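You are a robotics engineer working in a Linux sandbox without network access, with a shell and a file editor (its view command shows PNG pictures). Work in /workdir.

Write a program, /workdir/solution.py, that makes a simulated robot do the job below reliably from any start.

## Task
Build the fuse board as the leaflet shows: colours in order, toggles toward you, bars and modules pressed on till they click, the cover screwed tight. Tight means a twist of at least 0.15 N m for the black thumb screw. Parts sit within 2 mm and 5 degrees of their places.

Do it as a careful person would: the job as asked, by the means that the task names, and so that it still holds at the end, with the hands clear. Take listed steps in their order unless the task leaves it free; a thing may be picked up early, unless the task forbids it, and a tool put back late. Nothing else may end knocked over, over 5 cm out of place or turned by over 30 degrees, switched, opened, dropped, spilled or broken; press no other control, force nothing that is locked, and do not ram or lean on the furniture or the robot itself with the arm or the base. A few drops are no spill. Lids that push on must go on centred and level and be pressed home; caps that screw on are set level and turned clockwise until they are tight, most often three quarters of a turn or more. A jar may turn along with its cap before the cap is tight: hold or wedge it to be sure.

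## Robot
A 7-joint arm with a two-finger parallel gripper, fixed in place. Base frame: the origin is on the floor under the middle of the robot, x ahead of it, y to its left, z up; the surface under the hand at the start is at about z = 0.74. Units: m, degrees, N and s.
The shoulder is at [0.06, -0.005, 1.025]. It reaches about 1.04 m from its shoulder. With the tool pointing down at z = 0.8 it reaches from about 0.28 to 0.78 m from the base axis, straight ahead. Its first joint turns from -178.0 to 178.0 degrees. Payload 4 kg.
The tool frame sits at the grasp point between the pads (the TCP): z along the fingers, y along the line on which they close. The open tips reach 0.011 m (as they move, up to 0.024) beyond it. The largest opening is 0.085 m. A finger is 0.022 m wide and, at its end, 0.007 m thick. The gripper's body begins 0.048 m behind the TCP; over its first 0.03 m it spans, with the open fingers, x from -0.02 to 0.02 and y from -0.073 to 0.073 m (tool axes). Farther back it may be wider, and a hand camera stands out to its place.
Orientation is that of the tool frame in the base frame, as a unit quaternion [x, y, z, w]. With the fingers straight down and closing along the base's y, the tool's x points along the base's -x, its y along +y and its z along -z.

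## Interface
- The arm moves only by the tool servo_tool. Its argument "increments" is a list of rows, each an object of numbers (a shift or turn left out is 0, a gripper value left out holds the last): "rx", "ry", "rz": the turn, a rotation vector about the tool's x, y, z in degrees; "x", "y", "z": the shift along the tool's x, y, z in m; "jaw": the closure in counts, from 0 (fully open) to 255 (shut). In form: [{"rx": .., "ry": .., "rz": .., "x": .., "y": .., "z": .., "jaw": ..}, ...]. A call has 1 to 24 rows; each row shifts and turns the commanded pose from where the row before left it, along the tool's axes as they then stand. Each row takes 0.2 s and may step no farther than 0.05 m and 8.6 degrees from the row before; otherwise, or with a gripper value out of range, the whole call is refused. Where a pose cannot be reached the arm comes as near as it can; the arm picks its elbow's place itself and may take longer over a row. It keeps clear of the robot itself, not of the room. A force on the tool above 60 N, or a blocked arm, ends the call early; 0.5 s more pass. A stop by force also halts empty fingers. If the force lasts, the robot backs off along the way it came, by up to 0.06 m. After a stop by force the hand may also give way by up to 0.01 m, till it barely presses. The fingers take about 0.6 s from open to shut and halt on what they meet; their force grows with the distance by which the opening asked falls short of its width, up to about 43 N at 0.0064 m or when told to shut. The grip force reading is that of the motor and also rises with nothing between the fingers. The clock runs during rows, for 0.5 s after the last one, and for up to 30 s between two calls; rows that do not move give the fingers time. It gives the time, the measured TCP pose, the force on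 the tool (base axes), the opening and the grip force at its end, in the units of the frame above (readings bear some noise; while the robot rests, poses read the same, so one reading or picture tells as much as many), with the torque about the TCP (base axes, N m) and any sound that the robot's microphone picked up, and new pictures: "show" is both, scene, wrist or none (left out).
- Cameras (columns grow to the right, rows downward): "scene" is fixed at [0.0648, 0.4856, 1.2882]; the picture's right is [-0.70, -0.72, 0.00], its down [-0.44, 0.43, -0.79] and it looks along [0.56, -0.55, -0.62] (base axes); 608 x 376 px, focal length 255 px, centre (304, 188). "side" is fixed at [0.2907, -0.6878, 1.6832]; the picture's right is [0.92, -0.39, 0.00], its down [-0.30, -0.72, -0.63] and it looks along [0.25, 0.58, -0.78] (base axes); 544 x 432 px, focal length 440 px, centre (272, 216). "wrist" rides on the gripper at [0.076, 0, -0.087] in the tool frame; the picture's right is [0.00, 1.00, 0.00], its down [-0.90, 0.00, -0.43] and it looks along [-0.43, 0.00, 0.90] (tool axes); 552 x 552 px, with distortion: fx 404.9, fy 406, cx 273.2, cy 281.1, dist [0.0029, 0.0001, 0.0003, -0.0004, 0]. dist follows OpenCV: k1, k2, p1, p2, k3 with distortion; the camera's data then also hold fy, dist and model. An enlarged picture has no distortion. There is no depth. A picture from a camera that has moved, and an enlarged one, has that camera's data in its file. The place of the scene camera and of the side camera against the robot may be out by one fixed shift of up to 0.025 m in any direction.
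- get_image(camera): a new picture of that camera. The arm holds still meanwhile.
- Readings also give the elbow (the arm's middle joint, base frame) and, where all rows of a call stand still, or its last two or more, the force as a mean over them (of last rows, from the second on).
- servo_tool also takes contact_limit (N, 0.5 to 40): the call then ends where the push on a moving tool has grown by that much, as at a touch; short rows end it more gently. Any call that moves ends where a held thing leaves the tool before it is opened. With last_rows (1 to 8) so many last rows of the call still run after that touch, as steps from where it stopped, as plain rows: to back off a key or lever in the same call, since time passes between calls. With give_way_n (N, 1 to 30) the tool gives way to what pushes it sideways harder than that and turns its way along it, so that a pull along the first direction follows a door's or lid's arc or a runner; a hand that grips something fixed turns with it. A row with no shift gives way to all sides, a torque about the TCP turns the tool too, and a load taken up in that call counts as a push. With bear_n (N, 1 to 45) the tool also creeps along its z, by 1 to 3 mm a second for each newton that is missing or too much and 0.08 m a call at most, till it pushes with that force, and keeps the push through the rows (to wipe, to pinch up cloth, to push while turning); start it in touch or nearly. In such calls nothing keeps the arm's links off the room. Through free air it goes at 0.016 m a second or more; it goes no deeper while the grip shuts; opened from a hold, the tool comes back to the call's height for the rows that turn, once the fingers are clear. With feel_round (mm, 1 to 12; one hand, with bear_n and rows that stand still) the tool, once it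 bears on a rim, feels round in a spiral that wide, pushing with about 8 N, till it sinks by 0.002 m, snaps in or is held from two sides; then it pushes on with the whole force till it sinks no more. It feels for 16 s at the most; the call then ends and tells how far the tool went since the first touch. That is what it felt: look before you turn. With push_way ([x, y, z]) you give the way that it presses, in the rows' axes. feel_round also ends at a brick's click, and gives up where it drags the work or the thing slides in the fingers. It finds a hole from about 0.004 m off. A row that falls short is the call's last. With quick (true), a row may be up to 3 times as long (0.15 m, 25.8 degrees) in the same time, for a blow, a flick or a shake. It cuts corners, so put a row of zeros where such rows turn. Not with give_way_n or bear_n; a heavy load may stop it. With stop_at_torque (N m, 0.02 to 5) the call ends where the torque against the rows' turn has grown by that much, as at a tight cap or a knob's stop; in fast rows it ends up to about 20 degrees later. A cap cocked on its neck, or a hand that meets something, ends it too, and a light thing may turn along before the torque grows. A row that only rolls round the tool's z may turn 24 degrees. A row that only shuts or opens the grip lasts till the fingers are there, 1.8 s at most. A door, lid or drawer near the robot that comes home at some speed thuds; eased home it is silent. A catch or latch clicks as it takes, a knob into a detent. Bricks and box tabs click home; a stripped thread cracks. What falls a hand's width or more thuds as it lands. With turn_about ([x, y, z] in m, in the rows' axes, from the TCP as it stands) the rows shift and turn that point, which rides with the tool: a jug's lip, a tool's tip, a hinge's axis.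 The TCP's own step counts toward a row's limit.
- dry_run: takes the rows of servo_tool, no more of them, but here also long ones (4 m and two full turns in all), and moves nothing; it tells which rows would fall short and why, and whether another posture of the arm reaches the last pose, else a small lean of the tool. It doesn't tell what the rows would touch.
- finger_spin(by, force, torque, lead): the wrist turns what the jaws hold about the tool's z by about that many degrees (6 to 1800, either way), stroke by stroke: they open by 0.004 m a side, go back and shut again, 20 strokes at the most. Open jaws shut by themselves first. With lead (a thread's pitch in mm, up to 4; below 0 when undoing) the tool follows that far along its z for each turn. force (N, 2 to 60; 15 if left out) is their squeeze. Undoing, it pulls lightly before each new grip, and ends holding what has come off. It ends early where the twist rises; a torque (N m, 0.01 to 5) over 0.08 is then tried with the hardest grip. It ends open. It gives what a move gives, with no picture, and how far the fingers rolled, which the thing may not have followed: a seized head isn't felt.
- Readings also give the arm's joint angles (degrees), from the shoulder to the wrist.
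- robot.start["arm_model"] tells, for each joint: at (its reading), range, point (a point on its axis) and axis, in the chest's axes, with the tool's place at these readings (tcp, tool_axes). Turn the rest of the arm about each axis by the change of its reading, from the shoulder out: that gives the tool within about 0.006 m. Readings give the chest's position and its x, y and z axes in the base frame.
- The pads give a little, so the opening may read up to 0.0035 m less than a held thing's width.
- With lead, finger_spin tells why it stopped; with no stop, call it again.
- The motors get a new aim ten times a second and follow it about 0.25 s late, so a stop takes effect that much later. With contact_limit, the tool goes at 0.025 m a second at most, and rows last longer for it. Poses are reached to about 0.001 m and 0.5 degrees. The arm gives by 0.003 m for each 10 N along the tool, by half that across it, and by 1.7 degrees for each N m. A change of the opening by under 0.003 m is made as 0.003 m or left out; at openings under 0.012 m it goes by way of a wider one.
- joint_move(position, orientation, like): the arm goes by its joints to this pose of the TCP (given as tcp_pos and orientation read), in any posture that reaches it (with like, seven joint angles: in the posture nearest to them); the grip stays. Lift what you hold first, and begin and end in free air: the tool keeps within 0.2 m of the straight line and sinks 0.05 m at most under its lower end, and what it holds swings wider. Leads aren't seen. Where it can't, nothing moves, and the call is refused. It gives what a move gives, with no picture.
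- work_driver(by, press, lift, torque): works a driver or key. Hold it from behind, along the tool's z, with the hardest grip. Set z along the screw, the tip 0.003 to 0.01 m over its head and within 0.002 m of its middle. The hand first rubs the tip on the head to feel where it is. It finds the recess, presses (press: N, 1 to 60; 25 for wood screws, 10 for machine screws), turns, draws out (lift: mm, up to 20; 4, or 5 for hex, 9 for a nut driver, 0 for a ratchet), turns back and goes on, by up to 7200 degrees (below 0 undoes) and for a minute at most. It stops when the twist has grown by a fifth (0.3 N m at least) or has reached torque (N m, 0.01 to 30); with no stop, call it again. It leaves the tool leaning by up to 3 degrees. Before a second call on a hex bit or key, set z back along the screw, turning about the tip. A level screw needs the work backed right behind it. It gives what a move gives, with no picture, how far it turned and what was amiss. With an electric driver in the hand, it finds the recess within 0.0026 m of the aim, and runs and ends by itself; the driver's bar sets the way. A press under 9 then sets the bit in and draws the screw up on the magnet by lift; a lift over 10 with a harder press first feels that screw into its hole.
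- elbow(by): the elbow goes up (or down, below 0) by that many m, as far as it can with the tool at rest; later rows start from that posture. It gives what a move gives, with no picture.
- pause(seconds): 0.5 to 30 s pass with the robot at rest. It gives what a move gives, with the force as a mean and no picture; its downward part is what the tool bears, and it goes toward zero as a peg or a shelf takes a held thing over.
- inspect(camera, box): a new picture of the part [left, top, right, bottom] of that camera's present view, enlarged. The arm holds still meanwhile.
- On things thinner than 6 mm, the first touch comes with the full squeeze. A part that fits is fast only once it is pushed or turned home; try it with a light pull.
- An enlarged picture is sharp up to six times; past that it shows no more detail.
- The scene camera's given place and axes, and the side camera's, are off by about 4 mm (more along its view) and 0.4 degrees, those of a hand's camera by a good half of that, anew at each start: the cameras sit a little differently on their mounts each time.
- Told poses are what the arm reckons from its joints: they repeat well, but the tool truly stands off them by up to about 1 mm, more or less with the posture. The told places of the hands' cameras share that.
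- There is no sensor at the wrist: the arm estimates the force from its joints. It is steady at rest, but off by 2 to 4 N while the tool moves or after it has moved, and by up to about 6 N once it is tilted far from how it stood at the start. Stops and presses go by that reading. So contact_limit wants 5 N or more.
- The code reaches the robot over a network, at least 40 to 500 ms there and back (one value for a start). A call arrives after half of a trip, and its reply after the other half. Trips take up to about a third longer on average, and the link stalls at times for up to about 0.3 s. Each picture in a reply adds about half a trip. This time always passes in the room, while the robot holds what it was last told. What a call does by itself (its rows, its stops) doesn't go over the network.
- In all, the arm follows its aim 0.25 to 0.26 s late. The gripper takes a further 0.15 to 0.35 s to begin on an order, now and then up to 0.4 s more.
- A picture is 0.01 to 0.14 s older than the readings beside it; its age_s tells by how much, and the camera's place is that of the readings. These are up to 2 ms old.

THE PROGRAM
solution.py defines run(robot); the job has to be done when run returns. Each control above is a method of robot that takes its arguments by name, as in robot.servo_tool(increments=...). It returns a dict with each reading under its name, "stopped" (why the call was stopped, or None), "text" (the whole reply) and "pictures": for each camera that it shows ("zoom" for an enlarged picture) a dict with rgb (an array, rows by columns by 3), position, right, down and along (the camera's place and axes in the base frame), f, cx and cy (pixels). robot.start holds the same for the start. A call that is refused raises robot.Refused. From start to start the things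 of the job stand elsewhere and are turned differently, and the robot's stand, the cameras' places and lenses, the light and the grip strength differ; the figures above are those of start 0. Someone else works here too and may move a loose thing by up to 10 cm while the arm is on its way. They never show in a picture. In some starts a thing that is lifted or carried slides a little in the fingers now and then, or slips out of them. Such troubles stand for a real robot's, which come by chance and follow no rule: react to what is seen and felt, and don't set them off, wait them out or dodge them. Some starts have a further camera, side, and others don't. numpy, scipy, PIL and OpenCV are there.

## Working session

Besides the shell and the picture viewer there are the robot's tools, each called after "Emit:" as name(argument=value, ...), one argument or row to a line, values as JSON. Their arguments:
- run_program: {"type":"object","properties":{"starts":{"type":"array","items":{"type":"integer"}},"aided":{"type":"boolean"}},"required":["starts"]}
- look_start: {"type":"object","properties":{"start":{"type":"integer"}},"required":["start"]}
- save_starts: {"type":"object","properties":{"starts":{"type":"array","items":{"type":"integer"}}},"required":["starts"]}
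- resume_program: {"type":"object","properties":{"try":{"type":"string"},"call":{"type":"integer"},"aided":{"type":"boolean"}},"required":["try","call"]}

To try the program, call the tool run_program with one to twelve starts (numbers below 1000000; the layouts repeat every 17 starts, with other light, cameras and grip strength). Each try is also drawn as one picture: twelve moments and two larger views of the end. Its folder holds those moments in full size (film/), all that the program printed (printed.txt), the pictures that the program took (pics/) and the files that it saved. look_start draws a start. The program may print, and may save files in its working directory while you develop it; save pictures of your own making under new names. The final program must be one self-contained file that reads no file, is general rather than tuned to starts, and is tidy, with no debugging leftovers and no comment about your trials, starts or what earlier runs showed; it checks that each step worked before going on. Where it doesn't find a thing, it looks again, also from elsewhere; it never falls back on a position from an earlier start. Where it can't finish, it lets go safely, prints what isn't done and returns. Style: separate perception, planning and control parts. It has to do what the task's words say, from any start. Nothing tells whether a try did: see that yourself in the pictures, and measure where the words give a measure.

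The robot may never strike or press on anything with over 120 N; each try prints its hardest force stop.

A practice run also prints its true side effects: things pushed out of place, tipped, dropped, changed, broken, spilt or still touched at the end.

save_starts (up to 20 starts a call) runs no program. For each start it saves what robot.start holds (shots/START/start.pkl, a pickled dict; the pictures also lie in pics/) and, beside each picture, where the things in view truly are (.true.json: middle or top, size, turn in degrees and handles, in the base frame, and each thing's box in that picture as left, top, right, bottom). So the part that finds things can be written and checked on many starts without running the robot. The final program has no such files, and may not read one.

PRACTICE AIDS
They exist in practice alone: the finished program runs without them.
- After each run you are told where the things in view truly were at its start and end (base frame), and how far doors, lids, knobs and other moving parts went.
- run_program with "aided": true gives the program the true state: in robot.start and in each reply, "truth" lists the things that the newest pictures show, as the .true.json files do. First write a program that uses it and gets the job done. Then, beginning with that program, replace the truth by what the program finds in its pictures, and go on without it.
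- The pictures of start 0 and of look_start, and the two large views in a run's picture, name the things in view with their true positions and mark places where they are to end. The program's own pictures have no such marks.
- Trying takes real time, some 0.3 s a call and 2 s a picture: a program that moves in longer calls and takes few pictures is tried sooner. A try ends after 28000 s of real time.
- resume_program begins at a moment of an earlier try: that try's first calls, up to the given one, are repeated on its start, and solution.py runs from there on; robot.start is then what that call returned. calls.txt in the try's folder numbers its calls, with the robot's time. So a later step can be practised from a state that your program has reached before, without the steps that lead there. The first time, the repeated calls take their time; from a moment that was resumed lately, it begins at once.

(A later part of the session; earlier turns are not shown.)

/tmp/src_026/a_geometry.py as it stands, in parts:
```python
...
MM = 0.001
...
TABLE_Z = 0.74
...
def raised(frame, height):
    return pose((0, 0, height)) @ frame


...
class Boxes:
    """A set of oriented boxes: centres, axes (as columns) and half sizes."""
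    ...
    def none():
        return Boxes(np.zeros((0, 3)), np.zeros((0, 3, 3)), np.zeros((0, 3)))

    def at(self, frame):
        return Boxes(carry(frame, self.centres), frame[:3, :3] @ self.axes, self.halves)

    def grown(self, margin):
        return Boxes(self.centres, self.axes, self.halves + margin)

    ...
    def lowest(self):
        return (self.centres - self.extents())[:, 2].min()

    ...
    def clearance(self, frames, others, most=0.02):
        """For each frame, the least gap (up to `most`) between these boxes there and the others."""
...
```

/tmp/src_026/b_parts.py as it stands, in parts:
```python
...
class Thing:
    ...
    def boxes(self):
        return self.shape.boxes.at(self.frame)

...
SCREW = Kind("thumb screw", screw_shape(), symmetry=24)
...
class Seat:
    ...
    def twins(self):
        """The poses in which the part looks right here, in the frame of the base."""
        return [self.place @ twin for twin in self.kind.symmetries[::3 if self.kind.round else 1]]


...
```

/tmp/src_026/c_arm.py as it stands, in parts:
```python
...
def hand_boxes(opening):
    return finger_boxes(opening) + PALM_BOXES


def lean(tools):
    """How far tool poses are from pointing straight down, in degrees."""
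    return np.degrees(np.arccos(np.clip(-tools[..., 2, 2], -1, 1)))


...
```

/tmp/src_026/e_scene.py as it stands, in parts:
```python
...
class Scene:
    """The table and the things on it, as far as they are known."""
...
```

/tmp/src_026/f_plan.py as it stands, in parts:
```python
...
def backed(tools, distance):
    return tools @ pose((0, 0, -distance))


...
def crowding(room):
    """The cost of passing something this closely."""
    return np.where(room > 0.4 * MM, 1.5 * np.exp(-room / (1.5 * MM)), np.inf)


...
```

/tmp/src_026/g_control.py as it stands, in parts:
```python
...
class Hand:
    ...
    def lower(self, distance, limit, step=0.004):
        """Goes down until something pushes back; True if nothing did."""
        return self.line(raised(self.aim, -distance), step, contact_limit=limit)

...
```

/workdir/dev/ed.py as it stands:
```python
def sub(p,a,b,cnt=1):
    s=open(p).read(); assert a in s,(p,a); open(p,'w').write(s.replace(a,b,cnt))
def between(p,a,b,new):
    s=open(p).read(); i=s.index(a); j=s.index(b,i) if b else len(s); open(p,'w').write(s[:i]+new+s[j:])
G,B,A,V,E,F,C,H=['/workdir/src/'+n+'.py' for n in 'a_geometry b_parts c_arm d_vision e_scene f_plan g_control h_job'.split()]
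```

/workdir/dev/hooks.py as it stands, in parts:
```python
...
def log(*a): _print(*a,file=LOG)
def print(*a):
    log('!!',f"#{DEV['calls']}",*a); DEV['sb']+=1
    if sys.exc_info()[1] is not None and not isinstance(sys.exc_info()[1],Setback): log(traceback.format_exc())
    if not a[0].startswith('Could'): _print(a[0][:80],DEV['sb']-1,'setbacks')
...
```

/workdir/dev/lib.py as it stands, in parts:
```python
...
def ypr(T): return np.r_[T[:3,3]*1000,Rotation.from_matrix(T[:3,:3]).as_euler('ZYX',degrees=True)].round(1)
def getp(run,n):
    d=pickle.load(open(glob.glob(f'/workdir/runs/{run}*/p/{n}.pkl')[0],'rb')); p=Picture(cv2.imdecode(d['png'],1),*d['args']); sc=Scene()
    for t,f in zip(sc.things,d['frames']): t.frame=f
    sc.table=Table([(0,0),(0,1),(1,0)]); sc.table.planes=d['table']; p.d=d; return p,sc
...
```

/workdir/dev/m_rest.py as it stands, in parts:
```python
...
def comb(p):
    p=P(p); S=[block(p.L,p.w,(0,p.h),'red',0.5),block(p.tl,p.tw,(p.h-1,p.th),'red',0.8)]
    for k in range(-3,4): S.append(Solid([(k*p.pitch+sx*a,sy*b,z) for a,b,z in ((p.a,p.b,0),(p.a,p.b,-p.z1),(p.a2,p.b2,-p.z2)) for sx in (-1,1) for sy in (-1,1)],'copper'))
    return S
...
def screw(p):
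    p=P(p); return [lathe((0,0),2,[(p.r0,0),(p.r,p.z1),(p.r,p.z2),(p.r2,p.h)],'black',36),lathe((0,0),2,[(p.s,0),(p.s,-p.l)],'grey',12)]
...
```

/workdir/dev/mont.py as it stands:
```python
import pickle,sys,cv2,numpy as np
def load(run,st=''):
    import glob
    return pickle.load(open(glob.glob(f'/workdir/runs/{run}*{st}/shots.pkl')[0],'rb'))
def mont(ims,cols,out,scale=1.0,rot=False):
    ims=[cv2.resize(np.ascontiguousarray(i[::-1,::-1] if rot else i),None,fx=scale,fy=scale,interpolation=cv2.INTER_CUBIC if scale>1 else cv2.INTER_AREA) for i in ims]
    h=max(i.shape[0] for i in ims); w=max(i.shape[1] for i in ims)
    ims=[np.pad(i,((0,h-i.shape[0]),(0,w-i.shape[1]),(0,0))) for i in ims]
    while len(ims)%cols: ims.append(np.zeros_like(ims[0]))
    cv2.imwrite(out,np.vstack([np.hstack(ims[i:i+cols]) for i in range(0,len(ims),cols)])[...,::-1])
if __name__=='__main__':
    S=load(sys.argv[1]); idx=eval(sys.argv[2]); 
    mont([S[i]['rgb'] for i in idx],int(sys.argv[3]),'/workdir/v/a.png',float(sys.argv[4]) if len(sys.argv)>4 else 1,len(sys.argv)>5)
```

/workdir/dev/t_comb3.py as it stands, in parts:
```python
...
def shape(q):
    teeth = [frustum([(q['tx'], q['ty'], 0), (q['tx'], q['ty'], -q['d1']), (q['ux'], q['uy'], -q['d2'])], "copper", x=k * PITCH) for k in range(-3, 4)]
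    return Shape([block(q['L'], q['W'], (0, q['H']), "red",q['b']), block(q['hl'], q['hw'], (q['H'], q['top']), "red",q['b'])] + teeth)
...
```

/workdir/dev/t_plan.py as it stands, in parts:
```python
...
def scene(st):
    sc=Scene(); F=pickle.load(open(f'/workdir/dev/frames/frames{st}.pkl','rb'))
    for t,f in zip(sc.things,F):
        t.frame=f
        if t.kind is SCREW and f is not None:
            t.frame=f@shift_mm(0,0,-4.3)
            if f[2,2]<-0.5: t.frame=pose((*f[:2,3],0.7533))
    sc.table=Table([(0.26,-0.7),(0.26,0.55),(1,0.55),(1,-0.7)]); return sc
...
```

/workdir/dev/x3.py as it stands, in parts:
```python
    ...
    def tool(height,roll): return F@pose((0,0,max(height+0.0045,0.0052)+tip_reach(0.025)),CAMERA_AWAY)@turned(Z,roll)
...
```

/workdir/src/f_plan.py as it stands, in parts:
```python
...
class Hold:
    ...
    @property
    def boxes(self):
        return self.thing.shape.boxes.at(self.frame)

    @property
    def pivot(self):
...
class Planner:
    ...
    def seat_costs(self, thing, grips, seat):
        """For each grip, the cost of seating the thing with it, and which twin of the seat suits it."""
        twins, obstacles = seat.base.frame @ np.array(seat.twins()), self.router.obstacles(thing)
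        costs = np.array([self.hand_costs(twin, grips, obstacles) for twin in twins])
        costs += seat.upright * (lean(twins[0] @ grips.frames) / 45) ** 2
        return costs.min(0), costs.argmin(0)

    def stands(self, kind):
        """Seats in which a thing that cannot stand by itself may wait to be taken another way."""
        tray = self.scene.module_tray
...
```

```bash
cd /workdir; python dev/show.py 026_start112 704,711,713,715,721,724 3 0.9 o; cat > /tmp/t2.py <<'EOF'
exec(open('/workdir/dev/lib.py').read())
for n in (713,715,721,724):
    p,sc=getp('026_start112',n)
    scr=[t for t in sc.things if t.kind is SCREW]
    print(n,[ypr(t.frame) for t in scr],ypr(p.tool))
    B=hand_boxes(round(p.opening,3))
    for t in scr:
        print('   hand room',[round(float(Boxes(B.middles[k:k+1],B.axes[k:k+1],B.halves[k:k+1]).clearance(p.tool,t.boxes,0.1)[0])*1000,1) for k in range(len(B.halves))] if hasattr(B,'middles') else B.clearance(p.tool,t.boxes,0.1)*1000)
    print('   comb room',sc.comb.shape.boxes.clearance(sc.comb.frame,scr[0].boxes,0.1)*1000)
EOF
python /tmp/t2.py; grep -n "class Boxes" -A62 src/a_geometry.py
```

```text
713 [array([454.4, 317.2, 761.4, 167.4,  -1.1,  -0.1]), array([393. ,  37.7, 752.5,   5.7,   0.8,   2.7])] [287.2 277.3 853.2  40.4   2.8 154.2]
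   hand room [100.]
   hand room [100.]
   comb room [70.99]
715 [array([454.4, 317.2, 761.4, 167.4,  -1.1,  -0.1]), array([393. ,  37.7, 752.5,   5.7,   0.8,   2.7])] [ 285.5  282.9  780.5  -50.2  -60.1 -179.9]
   hand room [100.]
   hand room [100.]
   comb room [70.93]
721 [array([454.4, 317.2, 761.4, 167.4,  -1.1,  -0.1]), array([393. ,  37.7, 752.5,   5.7,   0.8,   2.7])] [304.4 259.5 793.3 -50.1 -60.6 180. ]
   hand room [100.]
   hand room [100.]
   comb room [70.86]
724 [array([454.4, 317.2, 761.4, 167.4,  -1.1,  -0.1]), array([393. ,  37.7, 752.5,   5.7,   0.8,   2.7])] [485.7 248.2 806.4  -0.2  30.9 179.7]
   hand room [25.31]
   hand room [100.]
   comb room [-2.23]
223:class Boxes:
224-    """A set of oriented boxes: centres, axes (as columns) and half sizes."""
225-
226-    def __init__(self, centres, axes, halves):
227-        self.centres, self.axes, self.halves = centres, axes, halves
228-
229-    def __len__(self):
230-        return len(self.centres)
231-
232-    def __getitem__(self, chosen):
233-        return Boxes(self.centres[chosen], self.axes[chosen], self.halves[chosen])
234-
235-    def __add__(self, other):
236-        return Boxes(*(np.concatenate([getattr(self, field), getattr(other, field)])
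237-                       for field in ("centres", "axes", "halves")))
238-
239-    @staticmethod
240-    def none():
241-        return Boxes(np.zeros((0, 3)), np.zeros((0, 3, 3)), np.zeros((0, 3)))
242-
243-    def at(self, frame):
244-        return Boxes(carry(frame, self.centres), frame[:3, :3] @ self.axes, self.halves)
245-
246-    def grown(self, margin):
247-        return Boxes(self.centres, self.axes, self.halves + margin)
248-
249-    def extents(self):
250-        return (abs(self.axes) @ self.halves[..., None])[..., 0]
251-
252-    def lowest(self):
253-        return (self.centres - self.extents())[:, 2].min()
254-
255-    def crossed(self, eye, rays, reach):
256-        """For each ray and box, whether the ray enters the box before the fraction `reach` of it."""
257-        start = np.einsum("bi,bij->bj", eye - self.centres, self.axes)
258-        rate = (rays @ self.axes.transpose(1, 0, 2).reshape(3, -1)).reshape(len(rays), len(self), 3)
259-        rate = np.where(abs(rate) < 1e-12, 1e-12, rate)
260-        middle, span = -start / rate, self.halves / abs(rate)
261-        enter, leave = (middle - span).max(2), (middle + span).min(2)
262-        return (enter < leave) & (leave > 0) & (enter < reach[:, None])
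263-
264-    def clearance(self, frames, others, most=0.02):
265-        """For each frame, the least gap (up to `most`) between these boxes there and the others."""
266-        frames = np.asarray(frames).reshape(-1, 4, 4)
267-        least = np.full(len(frames), most)
268-        if not len(others) or not len(self) or not len(frames):
269-            return least
270-        if len(frames) > 400:
271-            return np.concatenate([self.clearance(frames[k:k + 400], others, most) for k in range(0, len(frames), 400)])
272-        centres = np.einsum("fij,bj->fbi", frames[:, :3, :3], self.centres) + frames[:, None, :3, 3]
273-        axes = frames[:, None, :3, :3] @ self.axes
274-        extents = (abs(axes) @ self.halves[..., None])[..., 0] + most
275-        spans = others.extents()
276-        close = ((others.centres + spans > (centres - extents).min((0, 1)))
277-                 & (others.centres - spans < (centres + extents).max((0, 1)))).all(1)
278-        others, spans = others[close], spans[close]
279-        near = np.ones((len(frames), len(self), len(others)), bool)
280-        for k in range(3):
281-            near &= abs(centres[..., k, None] - others.centres[:, k]) < extents[..., k, None] + spans[:, k]
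282-        f, b, o = np.nonzero(near)
283-        np.minimum.at(least, f, box_gaps(centres[f, b], axes[f, b], self.halves[b],
284-                                         others.centres[o], others.axes[o], others.halves[o]))
285-        return least
```

View /workdir/v/a.png

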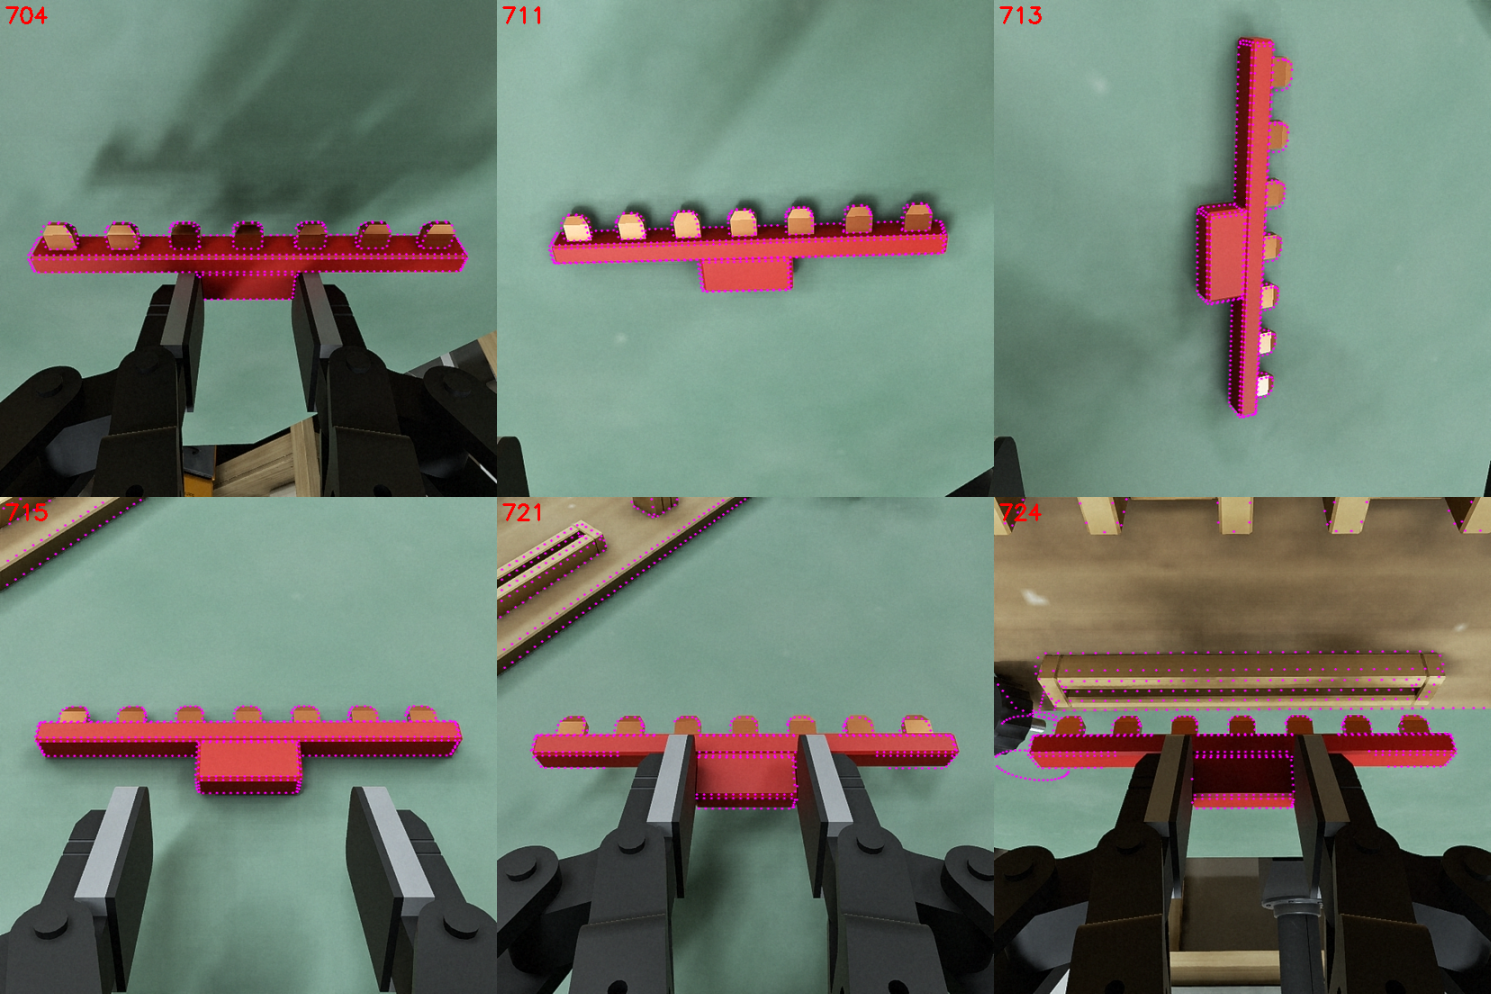

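```bash
cd /workdir; grep -n "\.boxes\b" src/*.py | cut -c1-170; sed -n '/^class View/,/^def /p' src/d_vision.py | head -70
```

```text
src/a_geometry.py:160:        self.boxes = Boxes(np.array([(s.low + s.high) / 2 for s in self.bodies]),
src/a_geometry.py:207:        for solid, crossed in zip(self.bodies, self.boxes.crossed(eye, rays, reach).T):
src/b_parts.py:180:        return self.shape.boxes.at(self.frame)
src/e_scene.py:176:        return sum((t.boxes for t in self.others(*left_out) + self.strays if not (t.seat and t.seat.base in left_out)),
src/e_scene.py:228:        touching = thing.shape.boxes.clearance(frame, self.obstacles(thing))[0] < 6 * MM
src/f_plan.py:90:        room = hand_boxes(width + 1.2 * MM).clearance(grips.frames, kind.shape.boxes, 2 * MM)
src/f_plan.py:155:        return self.thing.shape.boxes.at(self.frame)
src/f_plan.py:166:    return hand_boxes(round(opening, 3)) + (hold.boxes if hold else Boxes.none())
src/h_job.py:274:                hand.lower(hand.hold.thing.boxes.lowest() - TABLE_Z + 5 * MM, 6)
class View:
    """A picture together with what is expected in it: the table, the known things and the fingers."""

    def __init__(self, picture, things, table):
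        self.picture = picture
        canvas = picture.canvas()
        rays = np.stack(np.broadcast_arrays(canvas.across, canvas.down[:, None], np.float32(1)), -1).reshape(-1, 3)
        rays = rays @ picture.frame[:3, :3].T.astype(np.float32)
        depth = np.float32(TABLE_Z - picture.eye[2]) / np.minimum(rays[:, 2], -1e-3)
        on_table = table.holds(picture.eye[:2] + rays[:, :2] * depth[:, None])
        colour = np.where(on_table, COLOURS.index("mat"), COLOURS.index("anything"))
        depth += 0.01
        for thing in things:
            cells, near, paint = picture.layer(thing)
            front = near < depth[cells]
            depth[cells[front]], colour[cells[front]] = near[front], paint[front]
        self.shades = picture.shades.ravel()
        self.explained = AGREES[colour, self.shades]
        self.depth = cv2.erode(np.minimum(depth.reshape(canvas.depth.shape), picture.finger_depth),
                               np.ones((3, 3), np.uint8)).ravel()

    def in_sight(self, points):
        """The cells at which points appear, whether nothing known hides them, and their depths."""
        pixels, depth = self.picture.project(points)
        cells, inside = self.picture.cells(pixels)
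        return cells, inside & (depth < self.depth[cells] + 3 * MM), depth


class Table:
    """The outline of the mat, as half planes."""

    def __init__(self, corners):
        self.planes = ConvexHull(corners).equations

    def inset(self, points):
        """How far points lie within the outline."""
        return -functools.reduce(np.maximum, (points[..., 0] * a + points[..., 1] * b + c for a, b, c in self.planes))

    def holds(self, points, margin=0.0):
        return self.inset(points) > margin


def visible_edges(shape, eye):
```

```bash
cd /workdir; python - <<'EOF'
exec(open('/workdir/dev/ed.py').read())
sub(B,'''    def boxes(self):
        return self.shape.boxes.at(self.frame)
''','''    def boxes(self):
        """What has to be kept clear of. A loose screw topples at a touch and rolls away, so it gets a wide berth."""
        return self.shape.boxes.at(self.frame).grown(5 * MM if self.kind is SCREW and self.seat is None else 0)
''')
sub(F,'''        costs += seat.upright * (lean(twins[0] @ grips.frames) / 45) ** 2
        return costs.min(0), costs.argmin(0)
''','''        costs += seat.upright * (lean(twins[0] @ grips.frames) / 45) ** 2
        way_in = [raised(twins[0], height) for height in np.linspace(0, seat.depth + 0.03, 8)]
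        loose = sum((part.boxes for part in self.scene.loose(thing)), Boxes.none())
        return costs.min(0) + crowding(thing.shape.boxes.clearance(way_in, loose).min() - 2 * MM), costs.argmin(0)
''')
sub(H,'''hand.lower(hand.hold.thing.boxes.lowest() - TABLE_Z + 5 * MM, 6)''','''hand.lower(hand.hold.boxes.at(hand.tool).lowest() - TABLE_Z + 5 * MM, 6)''')
EOF
python - <<'EOF'
import glob,re,numpy as np
for f in sorted(glob.glob('/workdir/runs/02[2-6]_start*/log.txt')):
    step=''
    for l in open(f):
        if l.startswith('=='): step=l.split(' call')[0][3:]
        m=re.match(r' refine (.*?) \[[\d, ]*\] \[(.*?)\] -> (None|\[(.*?)\])',l)
        if m and m[1]=='thumb screw' and 'tighten' not in step and not step.startswith('0 '):
            a=np.array(m[2].split(),float)
            if m[3]=='None': print(f[14:26],step,a[:3],'None'); break
            b=np.array(m[4].split(),float)
            if np.linalg.norm(a[:3]-b[:3])>4: print(f[14:26],step,a,b)
EOF
grep -c thud runs/02[3-6]_start*/log.txt | tr '\n' ' '; grep -h thud runs/02[3-6]_start*/log.txt | grep -v "left the tool" | cut -c1-150
```

```text
023_start68/ 22 fit the thumb screw [568.4 109.3 761.7] None
023_start70/ 22 fit the thumb screw [499.5 444.  753.9] None
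023_start73/ 22 fit the thumb screw [389.3 224.  754.2] None
023_start77/ 22 fit the thumb screw [449.9 365.3 753.9  87.5  14.6  21.9] [ 4.531e+02  3.670e+02  7.522e+02  6.840e+01 -2.000e-01 -1.000e-01]
024_start95/ 22 fit the thumb screw [454.9 317.  761.5] None
025_start101 21 fit the thumb screw [479.7 205.6 748.9 102.1  -2.7  -1. ] [ 4.800e+02  2.019e+02  7.509e+02  1.035e+02 -2.000e-01 -0.000e+00]
025_start87/ 22 fit the thumb screw [439.6 143.1 756.3  15.7   4.1  29.5] [ 4.409e+02  1.388e+02  7.526e+02 -4.000e+00 -0.000e+00  1.000e-01]
025_start99/ 22 fit the thumb screw [482.5 296.1 752.8] None
026_start105 21 fit the thumb screw [412.1  79.  752.8] None
026_start112 22 fit the thumb screw [454.4 317.2 761.4] None
026_start115 22 fit the thumb screw [465.5 246.7 743.4 167.6 -50.9  39.4] [465.  243.2 747.7 167.8 -49.2  39.1]
runs/023_start68/log.txt:1 runs/023_start70/log.txt:0 runs/023_start71/log.txt:0 runs/023_start72/log.txt:0 runs/023_start73/log.txt:1 runs/023_start77/log.txt:0 runs/023_start81/log.txt:0 runs/023_start82/log.txt:0 runs/023_start83/log.txt:0 runs/023_start84/log.txt:0 runs/024_start86/log.txt:1 runs/024_start90/log.txt:0 runs/024_start91/log.txt:2 runs/024_start92/log.txt:0 runs/024_start93/log.txt:0 runs/024_start94/log.txt:2 runs/024_start95/log.txt:3 runs/024_start96/log.txt:5 runs/024_start97/log.txt:2 runs/024_start98/log.txt:0 runs/025_start100/log.txt:1 runs/025_start101/log.txt:0 runs/025_start102/log.txt:0 runs/025_start103/log.txt:1 runs/025_start108/log.txt:0 runs/025_start110/log.txt:0 runs/025_start87/log.txt:0 runs/025_start88/log.txt:0 runs/025_start89/log.txt:3 runs/025_start99/log.txt:0 runs/026_start104/log.txt:0 runs/026_start105/log.txt:0 runs/026_start106/log.txt:0 runs/026_start107/log.txt:0 runs/026_start109/log.txt:1 runs/026_start111/log.txt:0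 runs/026_start112/log.txt:2 runs/026_start113/log.txt:0 runs/026_start114/log.txt:0 runs/026_start115/log.txt:0    #854 1528s se18  [541.7 128.4 840.5] e1.2/0.2  F [-0.6 -3.2  1.8] w85.1 q[ 49  40  24 105  28  35  49]  {'heard': 'thud'}
   #174 412s se7  [496.3 402.2 957.6] e0.5/0.1  F [0.2 0.  0. ] w85.1 q[ 31  50  -2  50 -21  90  13]  {'heard': 'thud'}
   #813 1622s se14  [ 230.4 -401.1  965.8] e0.4/0.2  F [ 1.  -2.5  0. ] w85.0 q[-50  26  40  97 -33  71 -40]  {'heard': 'thud'}
   #727 1326s se1 cont=8.0 [486.  248.3 799.4] e0.4/0.2 rel[ 0.2  0.2 11. ] F [ 0.9 -0.4  0.9] w30.0   {'heard': 'thud'}
   #728 1326s se1 cont=8.0 [485.9 248.2 796.3] e0.7/0.3 rel[0.3 0.1 7.9] F [ 1.7 -0.3  1. ] w30.0   {'heard': 'thud'}
```

```bash
cd /workdir; cat > /tmp/t3.py <<'EOF'
exec(open('/workdir/dev/lib.py').read())
import re
for run,pos in [('023_start68',(568,109)),('023_start70',(499,444)),('023_start73',(389,224)),('024_start95',(455,317)),('025_start99',(482,296)),('026_start105',(412,79))]:
    L=open(f'/workdir/runs/{run}/log.txt').read()
    print('---',run,pos,[m[:150] for m in re.findall(r" review .*thumb screw.*",L)][-1:])
    rows=[]
    for f in glob.glob(f'/workdir/runs/{run}/p/*.pkl'):
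        d=pickle.load(open(f,'rb')); n=int(f.split('/')[-1][:-4]); tool,opening=d['args'][3],d['args'][4]
        sc=Scene(); F=[fr for t,fr in zip(sc.things,d['frames']) if t.kind is SCREW and fr is not None and np.linalg.norm(fr[:2,3]*1000-pos)<8]
        if not F: continue
        B=SCREW.shape.boxes.at(F[0])
        if d['hold']:
            k=sc.things[d['hold'][0]]; H=hand_boxes(round(opening,3))+k.shape.boxes.at(d['hold'][1]); T=[tool,raised(tool,-0.015),raised(tool,-0.03)]; name=k.kind.name
        else: H=hand_boxes(round(opening,3)); T=[tool,backed(tool,-0.035)] if tool[2,3]<0.85 else [tool]; name='-'
        rows.append((round(H.clearance(T,B,0.1).min()*1000,1),n,name))
    print('   ',sorted(rows)[:4])
    print('   ',[m[:60] for m in re.findall(r"!! .*",L) if 'slid' not in m][:8])
EOF
python /tmp/t3.py
```

```text
--- 023_start68 (568, 109) [" review [864, 866, 868] [('thumb screw', array([624.1,  75. , 751.7,  67.6, -28.1,  89.1]))]"]
    [(np.float64(19.5), 42, 'case'), (np.float64(28.8), 855, '-'), (np.float64(28.9), 812, 'cover'), (np.float64(28.9), 850, '-')]
    ['!! #861 Could not fit the thumb screw yet: it is not where i', '!! #1004 Could not tighten the thumb screw yet: it is not do', '!! #1093 The fuse board is built.']
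--- 023_start70 (499, 444) [" review [906, 909, 911] [('thumb screw', array([566.6, 504.1, 752.1, 129.4, -36.3,  91. ]))]"]
    [(np.float64(21.3), 803, 'comb'), (np.float64(21.9), 781, 'comb'), (np.float64(27.6), 903, '-'), (np.float64(28.4), 894, '-')]
    ['!! #209 Could not fit the cable entry yet: it slipped out of', '!! #903 Could not fit the thumb screw yet: it is not where i', '!! #1063 Could not tighten the thumb screw yet: it is not do', '!! #1144 Could not tighten the thumb screw yet: it is not do', '!! #1174 The fuse board is built.']
--- 023_start73 (389, 224) [" review [915, 918, 921] [('thumb screw', array([394.1, 228.9, 751.4,  78.6,  -0.4,  -3. ]))]"]
    [(np.float64(-12.1), 936, 'thumb screw'), (np.float64(1.3), 679, '-'), (np.float64(4.9), 685, 'comb'), (np.float64(7.8), 930, '-')]
    ['!! #92 Could not fit the green bar yet: it slipped out of th', '!! #600 Could not fit the blank yet: it slipped out of the f', '!! #726 Could not fit the comb yet: it slipped out of the fi', '!! #745 Could not fit the comb yet: it slipped out of the fi', '!! #767 Could not fit the comb yet: it slipped out of the fi', '!! #892 Could not fit the thumb screw yet: it is not where i', '!! #912 Could not fit the thumb screw yet: it is not where i', '!! #1049 Could not tighten the thumb screw yet: it is not do']
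--- 024_start95 (455, 317) [" review [975, 977, 979] [('thumb screw', array([472.8, 414.5, 747.8, -83.9,  30.1,  53. ]))]"]
    [(np.float64(-5.9), 871, 'comb'), (np.float64(-3.4), 850, 'comb'), (np.float64(16.0), 865, '-'), (np.float64(34.1), 963, '-')]
    ['!! #125 Could not fit the green bar yet: the arm fell short.', '!! #136 Could not fit the green bar yet: the arm fell short.', '!! #147 Could not fit the green bar yet: the arm fell short.', '!! #158 Could not fit the green bar yet: the arm fell short.', '!! #173 Could not fit the green bar yet: it slipped out of t', '!! #218 Could not fit the green bar yet: there is no clear w', '!! #392 Could not fit the red isolator yet: it slipped out o', '!! #640 Could not fit the green breaker yet: it slipped out ']
--- 025_start99 (482, 296) [" review [769, 771, 774] [('thumb screw', array([ 544. ,  357.5,  757.7,   22.2,   -2.1, -178.8]))]"]
    [(np.float64(20.7), 667, 'comb'), (np.float64(20.9), 646, 'comb'), (np.float64(24.7), 757, '-'), (np.float64(27.8), 430, 'purple breaker')]
    ['!! #766 Could not fit the thumb screw yet: it is not where i', '!! #1100 The fuse board is built.']
--- 026_start105 (412, 79) [" review [978, 980, 982] [('thumb screw', array([ 495.5, -231.3,  835.6,   64.2,    5.4,   19.1]))]"]
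    [(np.float64(25.6), 840, '-'), (np.float64(31.3), 831, '-'), (np.float64(31.3), 835, '-'), (np.float64(32.2), 78, 'case')]
    ['!! #46 Could not stand the case facing the robot yet: it sli', '!! #587 Could not fit the blank yet: it slipped out of the f', '!! #840 Could not fit the thumb screw yet: it is not where i', '!! #858 Could not fit the thumb screw yet: the hand cannot g', '!! #904 Could not fit the thumb screw yet: it slipped out of', '!! #974 Could not fit the thumb screw yet: it slipped out of', '!! #1231 The fuse board is built.']
```

```bash
cd /workdir; for k in 105 107 109 113 114 115; do echo "--- $k"; grep -e '^!!' runs/026_start$k/log.txt | cut -c1-110; done; awk '/== 21 /,/== 22/' runs/026_start105/log.txt | grep -v '^   #' | cut -c1-200
```

```text
--- 105
!! #46 Could not stand the case facing the robot yet: it slipped out of the fingers.
!! #102 Could not fit the blue bar yet: it slid in the fingers.
!! #161 Could not fit the green bar yet: it slid in the fingers.
!! #448 Could not fit the blue breaker yet: it slid in the fingers.
!! #587 Could not fit the blank yet: it slipped out of the fingers.
!! #814 Could not fit the cover yet: it slid in the fingers.
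!! #840 Could not fit the thumb screw yet: it is not where it was.
!! #858 Could not fit the thumb screw yet: the hand cannot get at the thumb screw.
!! #904 Could not fit the thumb screw yet: it slipped out of the fingers.
!! #955 Could not fit the thumb screw yet: it slid in the fingers.
!! #974 Could not fit the thumb screw yet: it slipped out of the fingers.
!! #1231 The fuse board is built.
--- 107
!! #139 Could not fit the green bar yet: it slid in the fingers.
!! #230 Could not fit the cable entry yet: it slid in the fingers.
!! #1133 The fuse board is built.
--- 109
!! #120 Could not fit the green bar yet: it slipped out of the fingers.
!! #515 Could not fit the purple breaker yet: it slid in the fingers.
!! #610 Could not fit the blank yet: it slid in the fingers.
!! #764 Could not fit the thumb screw yet: it slipped out of the fingers.
!! #1071 The fuse board is built.
--- 113
!! #369 Could not fit the red isolator yet: it slid in the fingers.
!! #401 Could not fit the teal leakage module yet: it slid in the fingers.
!! #420 Could not fit the teal leakage module yet: it slipped out of the fingers.
!! #623 Could not fit the green breaker yet: it slid in the fingers.
!! #661 Could not fit the blank yet: it slid in the fingers.
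!! #1170 The fuse board is built.
--- 114
!! #123 Could not fit the blue bar yet: it does not go in.
!! #191 Could not fit the blue bar yet: it does not go in.
!! #259 Could not fit the blue bar yet: it does not go in.
!! #484 Could not fit the red isolator yet: it slid in the fingers.
!! #814 Could not fit the comb yet: it slipped out of the fingers.
!! #918 Could not fit the cover yet: it slid in the fingers.
!! #1237 The fuse board is built.
--- 115
!! #73 Could not fit the blue bar yet: it slid in the fingers.
!! #588 Could not fit the blank yet: it slid in the fingers.
!! #641 Could not fit the blank yet: it slid in the fingers.
!! #697 Could not fit the comb yet: it slid in the fingers.
!! #1066 The fuse board is built.
== 21 fit the thumb screw call 829 t 1626.0 cpu 104 pics 206
 refine thumb screw [831, 833, 835] [411.3  81.5 750.4  95.2  -0.7   0.8] -> [412.1  79.  752.8 105.3  -0.4   0.1] sight3.0 agr0.55 new0.10 sup0.44 mk1.00
 refine thumb screw [831, 833, 835, 838, 840] [412.1  79.  752.8 105.3  -0.4   0.1] -> None
!! #840 Could not fit the thumb screw yet: it is not where it was.
 review [843, 845, 847] [('thumb screw', array([426.2, 133.3, 757.6, 151.7,  -0.3, 177.9]))]
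 refine thumb screw [849, 851, 853] [426.2 133.3 757.6 151.7  -0.3 177.9] -> [ 426.6  133.6  757.6   -1.3    0.1 -179.6] sight3.0 agr0.85 new0.56 sup0.56 mk1.00
 blocker None
 refine thumb screw [855, 858] [ 426.6  133.6  757.6   -1.3    0.1 -179.6] -> [426.4 133.8 757.8  -0.9   0.1 179.9] sight2.0 agr0.82 new0.56 sup0.55 mk1.00
!! #858 Could not fit the thumb screw yet: the hand cannot get at the thumb screw.
 refine thumb screw [861, 863, 867] [472.3 289.7 753.1  -4.7   1.5  -0.4] -> [472.2 289.7 752.9  -6.6   0.1  -0.1] sight3.0 agr0.88 new0.56 sup0.67 mk1.00
 pick thumb screw [  0.   -2.5  29.3  90.    0.  180. ] w25 c1.1 lean0
 last_look 869 [ 0.3 -0.2  0. ] sight1.00 agr0.75 sup0.59
 hold 875 [ 0.1 -0.2 -0.5 -0.2 -0.3  0. ] sup0.56 agr0.74
 hold 878 [ 0.3  0.  -0.1 -0.2 -0.9  0. ] sup0.57 agr0.74
 adjust [ 0.5 -0.7 -0.1 -0. ] gain0.68 err0.5
 line_up lean1 sight0.26 agr0.37 sup0.44 case [ 521.8 -108.4  -90.3] doubt0.4
 holds True [ 0.2 -0.2  5.  -0.7  1.7 -0.1]
 glance 887 True sight1.00 agr0.75 sup0.62 sight0.21 agr0.33 sup0.61
== 22 fit the thumb screw call 887 t 1758.9 cpu 120 pics 226
```

```bash
cd /workdir; awk '/== 22 /,/== 23/' runs/026_start105/log.txt | cut -c1-200
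```

```text
== 22 fit the thumb screw call 887 t 1758.9 cpu 120 pics 226
   #888 1763s se14  [433.2 137.1 837.8] e2.2/0.6  F [-0.5  0.8 -1.3] w85.2 q[ 14  34   5 105 -20  52 -67]  
   #889 1764s se1  [434.2 135.8 840.5] e1.0/0.1  F [-1.1 -0.5  0.8] w85.2 q[ 14  34   5 105 -20  52 -66]  
   #891 1770s se21  [406.3 157.  835.3] e1.0/0.4  F [ 0.6 -0.5 -3. ] w85.2 q[ 38  35  -1 107  24  54 -35]  
   #893 1774s se18  [408.  149.9 836.6] e0.3/0.4  F [-0.2  0.  -2.4] w85.2 q[ 37  33 -14 120  53  49  17]  
 refine thumb screw [890, 892, 894] [426.4 133.8 757.8  -0.9   0.1 179.9] -> [426.5 133.8 757.9  90.4   0.  179.8] sight3.0 agr0.86 new0.60 sup0.56 mk1.00
 pick thumb screw [  0.   14.9  -7.7  90.  -45.    0. ] w25 c1.8 lean45
   #895 1782s se24  [462.4 135.4 794.1] e0.7/0.2  F [-2.3  1.5 -0.9] w41.5 q[11 62 -6 66 -2 92 -6]  
   #896 1784s se3  [466.6 134.3 790.1] e0.6/0.4  F [-2.5  1.6 -2.4] w41.5 q[ 10  66  -4  60  -5  98 -12]  
 last_look 897 [ 0.3  0.  -0.2] sight1.00 agr0.71 sup0.52
   #898 1785s se2 cont=12 [460.5 134.1 784.3] e0.6/0.4  F [-2.6  1.5 -0.8] w41.5   
   #899 1787s se4 cont=8.0 [451.4 133.7 774.5] e0.7/0.2  F [-1.1  0.6 -2. ] w41.5   
   #900 1788s se4 cont=8.0 [441.9 134.2 766.3] e1.1/0.2  F [-3.9  0.9 -1.5] w41.5   
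   #901 1790s se1  [441.8 134.2 765.1] e0.6/0.2  F [-4.  -0.3 -0.8] w24.5 q[ 10  66  -5  67  -5  91 -12]  
   #902 1793s se7 cont=20 [441.7 134.3 795.7] e0.5/0.2  F [-3.2 -0.5 -4.2] w24.5   
 hold 903 [ 0.4  0.1  0.6  0.1 -0.1 -0.1] sup0.55 agr0.71
 put_down [ 401.3  198.4  752.7 -140.     0.    90. ] lean45
   #904 1798s se24  [419.9 172.8 798. ] e7.8/16.1  F [-3.2  0.8  0.7] w17.5 q[-15  60 -39  88   4  67  67] STOP:stopped in row 22: the held thing left the tool; the commanded pose is now the measured 
!! #904 Could not fit the thumb screw yet: it slipped out of the fingers.
   #905 1801s se10  [419.5 172.6 896.1] e0.5/0.2  F [-3.4 -0.5 -1.9] w17.5 q[-16  50 -42  86   0  78  64]  
   #906 1804s se10  [493.4 189.8 955.5] e0.7/0.3  F [-2.9 -0.2 -2.3] w85.2 q[  5  45 -29  66   9  93  34]  
   #908 1808s se16  [329.8 192.6 957.4] e0.6/0.2  F [-1.3  1.  -1.8] w85.2 q[  7   2 -44 128  28  40  46]  
   #910 1814s se24  [377.7  98.4 940.5] e1.3/0.3  F [-1.1  1.2 -3. ] w85.2 q[-18   7 -18 127 -28  42   7]  
   #911 1817s se11  [389.2  53.9 932.6] e1.5/0.1  F [-1.3  1.2 -0.8] w85.2 q[-28  15  -9 125 -39  51 -23]  
 review [907, 909, 912] [('thumb screw', array([ 408.7,  197.2,  757.5,   -4.6,    1.1, -179.4]))]
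   #913 1824s se14  [409.2 197.  838.4] e1.6/0.1  F [-1.6  0.   0.7] w85.2 q[ 11  32 -10 110 -13  43 -74]  
   #915 1830s se20  [390.7 214.6 834.9] e1.4/0.3  F [-0.1 -0.1 -2.3] w85.2 q[ 33  38 -17 101  28  61 -38]  
   #917 1835s se23  [389.5 210.6 835.7] e1.2/0.2  F [-2.4 -1.  -1.8] w85.2 q[ 31  36 -34 123  68  54  35]  
 refine thumb screw [914, 916, 918] [ 408.7  197.2  757.5   -4.6    1.1 -179.4] -> [408.3 197.6 757.6   0.2  -0.  179.7] sight3.0 agr0.86 new0.58 sup0.54 mk1.00
   #919 1842s se24  [428.5 181.2 833.3] e0.4/0.1  F [-2.3 -0.3 -1.4] w85.2 q[  0  48 -30  89   9  68  10]  
   #920 1843s se5  [434.2 176.1 832.3] e0.7/0.3  F [-2.   0.9 -1.1] w85.2 q[  0  52 -26  83   2  76   0]  
   #922 1849s se24  [412.6 174.1 836.5] e1.0/0.2  F [-3.3 -1.6 -1.7] w85.2 q[ -5  33 -10 120 -44  37 -65]  
 refine thumb screw [914, 916, 918, 921, 923] [408.3 197.6 757.6   0.2  -0.  179.7] -> [408.5 197.4 757.7  -0.3  -0.  179.8] sight5.0 agr0.89 new0.61 sup0.54 mk1.00
 pick thumb screw [  0.   14.9  -7.7 -90.   45.    0. ] w25 c1.8 lean45
   #924 1858s se24  [408.6 161.5 799.4] e0.8/0.3  F [-3.1  0.5 -0.4] w41.5 q[-43  59 -54 123   6  18  52]  
   #925 1860s se7  [407.4 157.9 789.7] e1.0/0.3  F [-1.8 -0.5 -0.3] w41.5 q[-48  66 -59 124  25  18  75]  
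 last_look 926 [ 0.6 -0.4 -0. ] sight1.00 agr0.62 sup0.44
   #927 1861s se2 cont=12 [408.2 163.8 783.7] e0.6/0.3  F [-1.6  0.6 -0.2] w41.5   
   #928 1863s se4 cont=8.0 [408.6 172.7 774.3] e0.7/0.4  F [-3.  -0.4 -0.1] w41.5   
   #929 1864s se4 cont=8.0 [408.5 181.4 765.5] e1.2/0.4  F [-3.   0.2 -0.9] w41.5   
   #930 1866s se1  [408.6 181.3 765.6] e1.2/0.4  F [-0.9 -0.7  0.5] w24.7 q[-43  69 -55 124  26  12  74]  
   #931 1868s se7 cont=20 [408.6 181.2 794.7] e1.5/0.4  F [-3.3 -0.3 -1.4] w24.7   
 hold 932 [-0.7  0.   0.6  0.   0.9  0. ] sup0.49 agr0.69
 put_down [ 400.7  238.   752.7 -160.     0.    90. ] lean46
   #933 1875s se24  [403.6 226.  796.7] e1.6/0.2  F [-3.1 -1.3 -0.1] w24.7 q[-16  51 -27 112 -38  39 -27]  
   #934 1876s se3  [403.3 229.6 797.3] e1.1/0.3  F [-3.3 -0.5  0.3] w24.7 q[-13  51 -23 112 -41  42 -38]  
 hold 935 [-0.   0.  -0.2  0.1 -0.5  0.1] sup0.52 agr0.67
   #936 1879s se7 cont=10 [402.9 229.4 771.1] e1.4/0.1  F [-3.3 -0.6 -0.9] w24.7   
   #937 1882s se14 cont=6 [403.1 229.5 768.1] e7.0/0.3  F [ 0.1  0.2 -0.1] w24.7  TOUCH 
   #938 1883s se1  [403.  229.5 768.1] e0.1/0.0  F [-0.4  0.5 -0.9] w41.5 q[-13  55 -23 112 -42  38 -35]  
   #939 1884s se4  [412.3 205.9 792.8] e0.8/0.1  F [-2.5 -1.9 -0.6] w41.5 q[-14  51 -21 110 -39  44 -37]  
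   #940 1887s se9  [411.9 206.2 872.1] e0.6/0.1  F [-2.6  0.8  0.5] w41.5 q[-14  40 -20 109 -38  54 -44]  
   #941 1890s se9  [397.4 237.3 836.9] e0.2/0.2  F [-2.8  0.1 -0.7] w85.2 q[ 19  32  -7 111 -17  40 -71]  
   #943 1895s se20  [384.3 254.1 833.7] e0.8/0.1  F [-1.2  1.4  0.3] w85.2 q[ 38  40 -15  96  24  62 -32]  
   #945 1900s se23  [382.2 257.2 832.4] e1.3/0.4  F [-3.1  0.   0.2] w85.2 q[ 38  39 -31 115  62  58  43]  
 refine thumb screw [942, 944, 946] [ 400.2  237.6  752.7 -160.1    0.2   90.1] -> [ 402.7  238.1  753.3 -160.    -1.3   89.7] sight3.0 agr0.85 new0.50 sup0.57 mk1.00
 pick thumb screw [  0.   13.   28.3  90.   30.  180. ] w25 c1.4 lean60
   #947 1908s se24  [383.  279.8 801.7] e1.1/0.3  F [-1.5 -1.  -2.1] w41.5 q[ 65  54   0  89  36  73 -72]  
   #948 1912s se15  [382.9 293.4 782.6] e1.5/0.2  F [-0.4  1.4 -3.6] w41.5 q[  78   70   23   72   19   85 -140]  
 last_look 949 [-0.5  0.6 -0.1] sight1.00 agr0.74 sup0.62
   #950 1914s se2 cont=12 [385.3 286.6 778.8] e0.6/0.2  F [-2.1  0.6 -2.3] w41.5   
   #951 1915s se4 cont=8.0 [389.  276.1 772.5] e0.8/0.3  F [-2.3  1.1 -2.4] w41.5   
   #952 1917s se4 cont=8.0 [392.7 265.1 765.8] e1.2/0.4  F [-2.   1.  -3.3] w41.5   
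   #953 1919s se1  [392.7 264.8 765.7] e1.2/0.2  F [-2.9  0.2 -3.6] w24.7 q[  77   70   24   77   20   79 -141]  
   #954 1922s se7 cont=20 [392.4 265.1 796.2] e0.9/0.2  F [-1.  -0.4 -1.2] w22.8   
 hold 955 [-12.1   0.1  11.3   0.4  -6.1  -0.2] sup0.61 agr0.74
!! #955 Could not fit the thumb screw yet: it slid in the fingers.
   #956 1928s se24  [438.1 -43.2 901.6] e1.0/0.4  F [-3.2  1.5 -1.5] w22.8 q[ 11  31  20  98  -4  68 -73]  
   #957 1932s se18  [ 500.  -258.8  888.7] e1.0/0.5  F [-3.3  2.6  0.8] w22.8 q[-33  47  16  70 -28  84 -36]  
 hold 958 [-0.1  0.1 -0.2  0.1  0.1 -0.1] sup0.59 agr0.72
 adjust [-0.9 -0.6  0.1  0.2] gain0.68 err0.5
 line_up lean24 sight0.38 agr0.53 sup0.57 case [ 522.2 -108.   -90.1] doubt0.4
   #959 1935s se1 cont=8.0 [ 500.3 -258.9  886.3] e0.7/0.3 rel[-0.1  0.3 22.6] F [-3.7  0.5  0.8] w22.8   
   #960 1936s se1 cont=8.0 [ 500.2 -259.3  883.9] e0.7/0.5 rel[ 0.3  0.2 20.2] F [-3.   1.3  1.2] w22.8   
   #961 1937s se1 cont=8.0 [ 500.3 -258.6  880.2] e0.9/0.1 rel[-0.4  0.3 16.5] F [-3.7  2.1 -1.5] w22.8   
   #962 1938s se1 cont=8.0 [ 500.2 -258.7  877.4] e1.4/0.3 rel[-0.3  0.2 13.7] F [-3.6  0.5 -1.4] w22.8   
   #963 1940s se7 cont=7 [ 500.1 -258.9  873.7] e14.2/0.3 rel[-0.1  0.1 10. ] F [-3.2  1.9  1.7] w22.8  TOUCH 
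   #964 1941s se5 cont=10 [ 500.4 -259.   872.9] e14.2/0.0 rel[0.  0.4 9.2] F [-2.4 -0.1 -0.5] w22.3  TOUCH 
   #965 1942s se3 bear=2 [ 500.4 -259.6  872.8] e0.6/0.2 rel[0.6 0.4 9.1] F [-3.1 -0.1  3.4] w22.3   
   #966 1944s se4  [ 500.2 -258.8  888. ] e1.2/0.3 rel[-0.2  0.2 24.3] F [-2.6  1.5 -1.6] w22.3 q[-33  47  16  70 -28  84 -36]  
   #967 1946s se4  [ 500.1 -258.5  887.6] e1.5/0.4 rel[-0.5  0.1 23.9] F [-1.6  0.1 -0.6] w22.3 q[-33  47  16  71 -28  83 -36]  
 hold 968 [-0.2 -0.2 -1.  -0.6 -0.2  0.2] sup0.65 agr0.73
 adjust [-0.7 -0.3  0.   0.1] gain0.68 err0.5
 line_up lean24 sight0.38 agr0.53 sup0.58 case [ 522.5 -107.8  -90.1] doubt0.4
   #969 1947s se1 cont=8.0 [ 499.9 -257.3  884.3] e1.6/0.2 rel[-1.3 -0.4 21.6] F [-3.   0.2  0.2] w22.3   
   #970 1948s se1 cont=8.0 [ 500.1 -257.3  882.5] e1.3/0.3 rel[-1.3 -0.2 19.8] F [-1.  -1.5  0.5] w22.3   
   #971 1949s se1 cont=8.0 [ 500.1 -257.3  879.9] e1.3/0.3 rel[-1.3 -0.2 17.2] F [-1.7  0.3 -0.4] w22.3   
   #972 1950s se1 cont=8.0 [ 500.2 -257.8  876.8] e1.4/0.4 rel[-0.8 -0.1 14.1] F [-3.2  0.2  0.3] w22.3   
   #973 1952s se7 cont=7 [ 500.5 -257.9  872.5] e13.4/0.4 rel[-0.7  0.2  9.8] F [-2.   2.   0.6] w22.1  TOUCH 
   #974 1954s se5 cont=10 [ 499.3 -260.2  862.6] e5.5/0.1 rel[ 1.6 -1.  -0.1] F [-2.5 -2.6 -4.1] w17.3  TOUCH 
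!! #974 Could not fit the thumb screw yet: it slipped out of the fingers.
   #975 1956s se8  [ 500.5 -257.8  871.7] e2.9/0.1 rel[-0.8  0.2  9. ] F [-3.  -0.8 -0.6] w16.8 q[-33  48  16  73 -29  80 -35]  
   #976 1957s se1  [ 499.  -260.2  870.9] e0.4/0.2 rel[ 1.6 -1.3  8.2] F [-3.8 -0.1 -0.1] w16.8 q[-33  48  16  72 -29  81 -34]  
   #977 1960s se9  [ 458.2 -291.6  962.1] e0.9/0.4 rel[ 33.1 -42.   99.4] F [-3.   1.   0.4] w85.2 q[-30  31  25  84 -28  73 -53]  
   #979 1965s se20  [ 572.2 -215.2  960. ] e0.8/0.4 rel[-43.5  71.8  97.3] F [-1.4  0.  -3.9] w85.2 q[-12  48  11  52   4  94  -2]  
   #981 1971s se24  [ 451.  -176.8  961.1] e0.9/0.1 rel[-81.7 -49.4  98.4] F [-1.3  1.6 -2.5] w85.2 q[-38  13 -20 113  16  40 110]  
 review [978, 980, 982] [('thumb screw', array([ 495.5, -231.3,  835.6,   64.2,    5.4,   19.1]))]
   #983 1976s se6  [ 482.6 -236.1  921.5] e0.9/0.2 rel[-22.5 -17.7  58.8] F [-2.1 -0.2 -2.2] w85.2 q[-40  23 -18 108  18  36 114]  
   #985 1981s se19  [ 500.2 -248.5  921. ] e1.1/0.2 rel[-10.1  -0.1  58.3] F [-0.7  0.2 -0.3] w85.2 q[-27  45   3  64   0  87  48]  
   #987 1986s se20  [ 478.5 -257.   916.9] e0.9/0.2 rel[ -1.5 -21.8  54.2] F [-2.4 -1.1 -0.1] w85.2 q[-40  44  14  75 -33  85 -11]  
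 refine thumb screw [984, 986, 988] [ 495.5 -231.3  835.6   64.2    5.4   19.1] -> [ 499.7 -232.2  835.7   64.8    0.1   -0. ] sight2.8 agr0.84 new0.37 sup0.67 mk1.00
   #989 1991s se17  [ 478.3 -241.9  920.3] e1.4/0.2 rel[-16.6 -22.   57.6] F [-1.8  0.7  0.8] w85.2 q[-29  29  28 106 -53  58 -64]  
   #991 1997s se24  [ 486.7 -207.7  915.3] e1.4/0.2 rel[-50.9 -13.7  52.6] F [ 0.1 -0.5 -1.2] w85.2 q[  4  27  26 104   9  43 -15]  
   #992 2000s se11  [ 489.8 -193.6  913.1] e1.2/0.5 rel[-65.  -10.6  50.4] F [-1.1  0.6 -1.4] w85.2 q[ 11  34  20 101  31  54  11]  
 refine thumb screw [984, 986, 988, 990, 993] [ 499.7 -232.2  835.7   64.8    0.1   -0. ] -> [ 499.6 -232.   835.5   65.2    0.1    0. ] sight4.5 agr0.89 new0.44 sup0.70 mk1.00
 holds True [ 0.1 -0.4  4.6 -0.1 -0.1  5.5]
 glance 993 True sight4.51 agr0.89 sup0.70 sight0.69 agr0.63 sup0.55
== 23 tighten the thumb screw call 993 t 2000.1 cpu 142 pics 257
```

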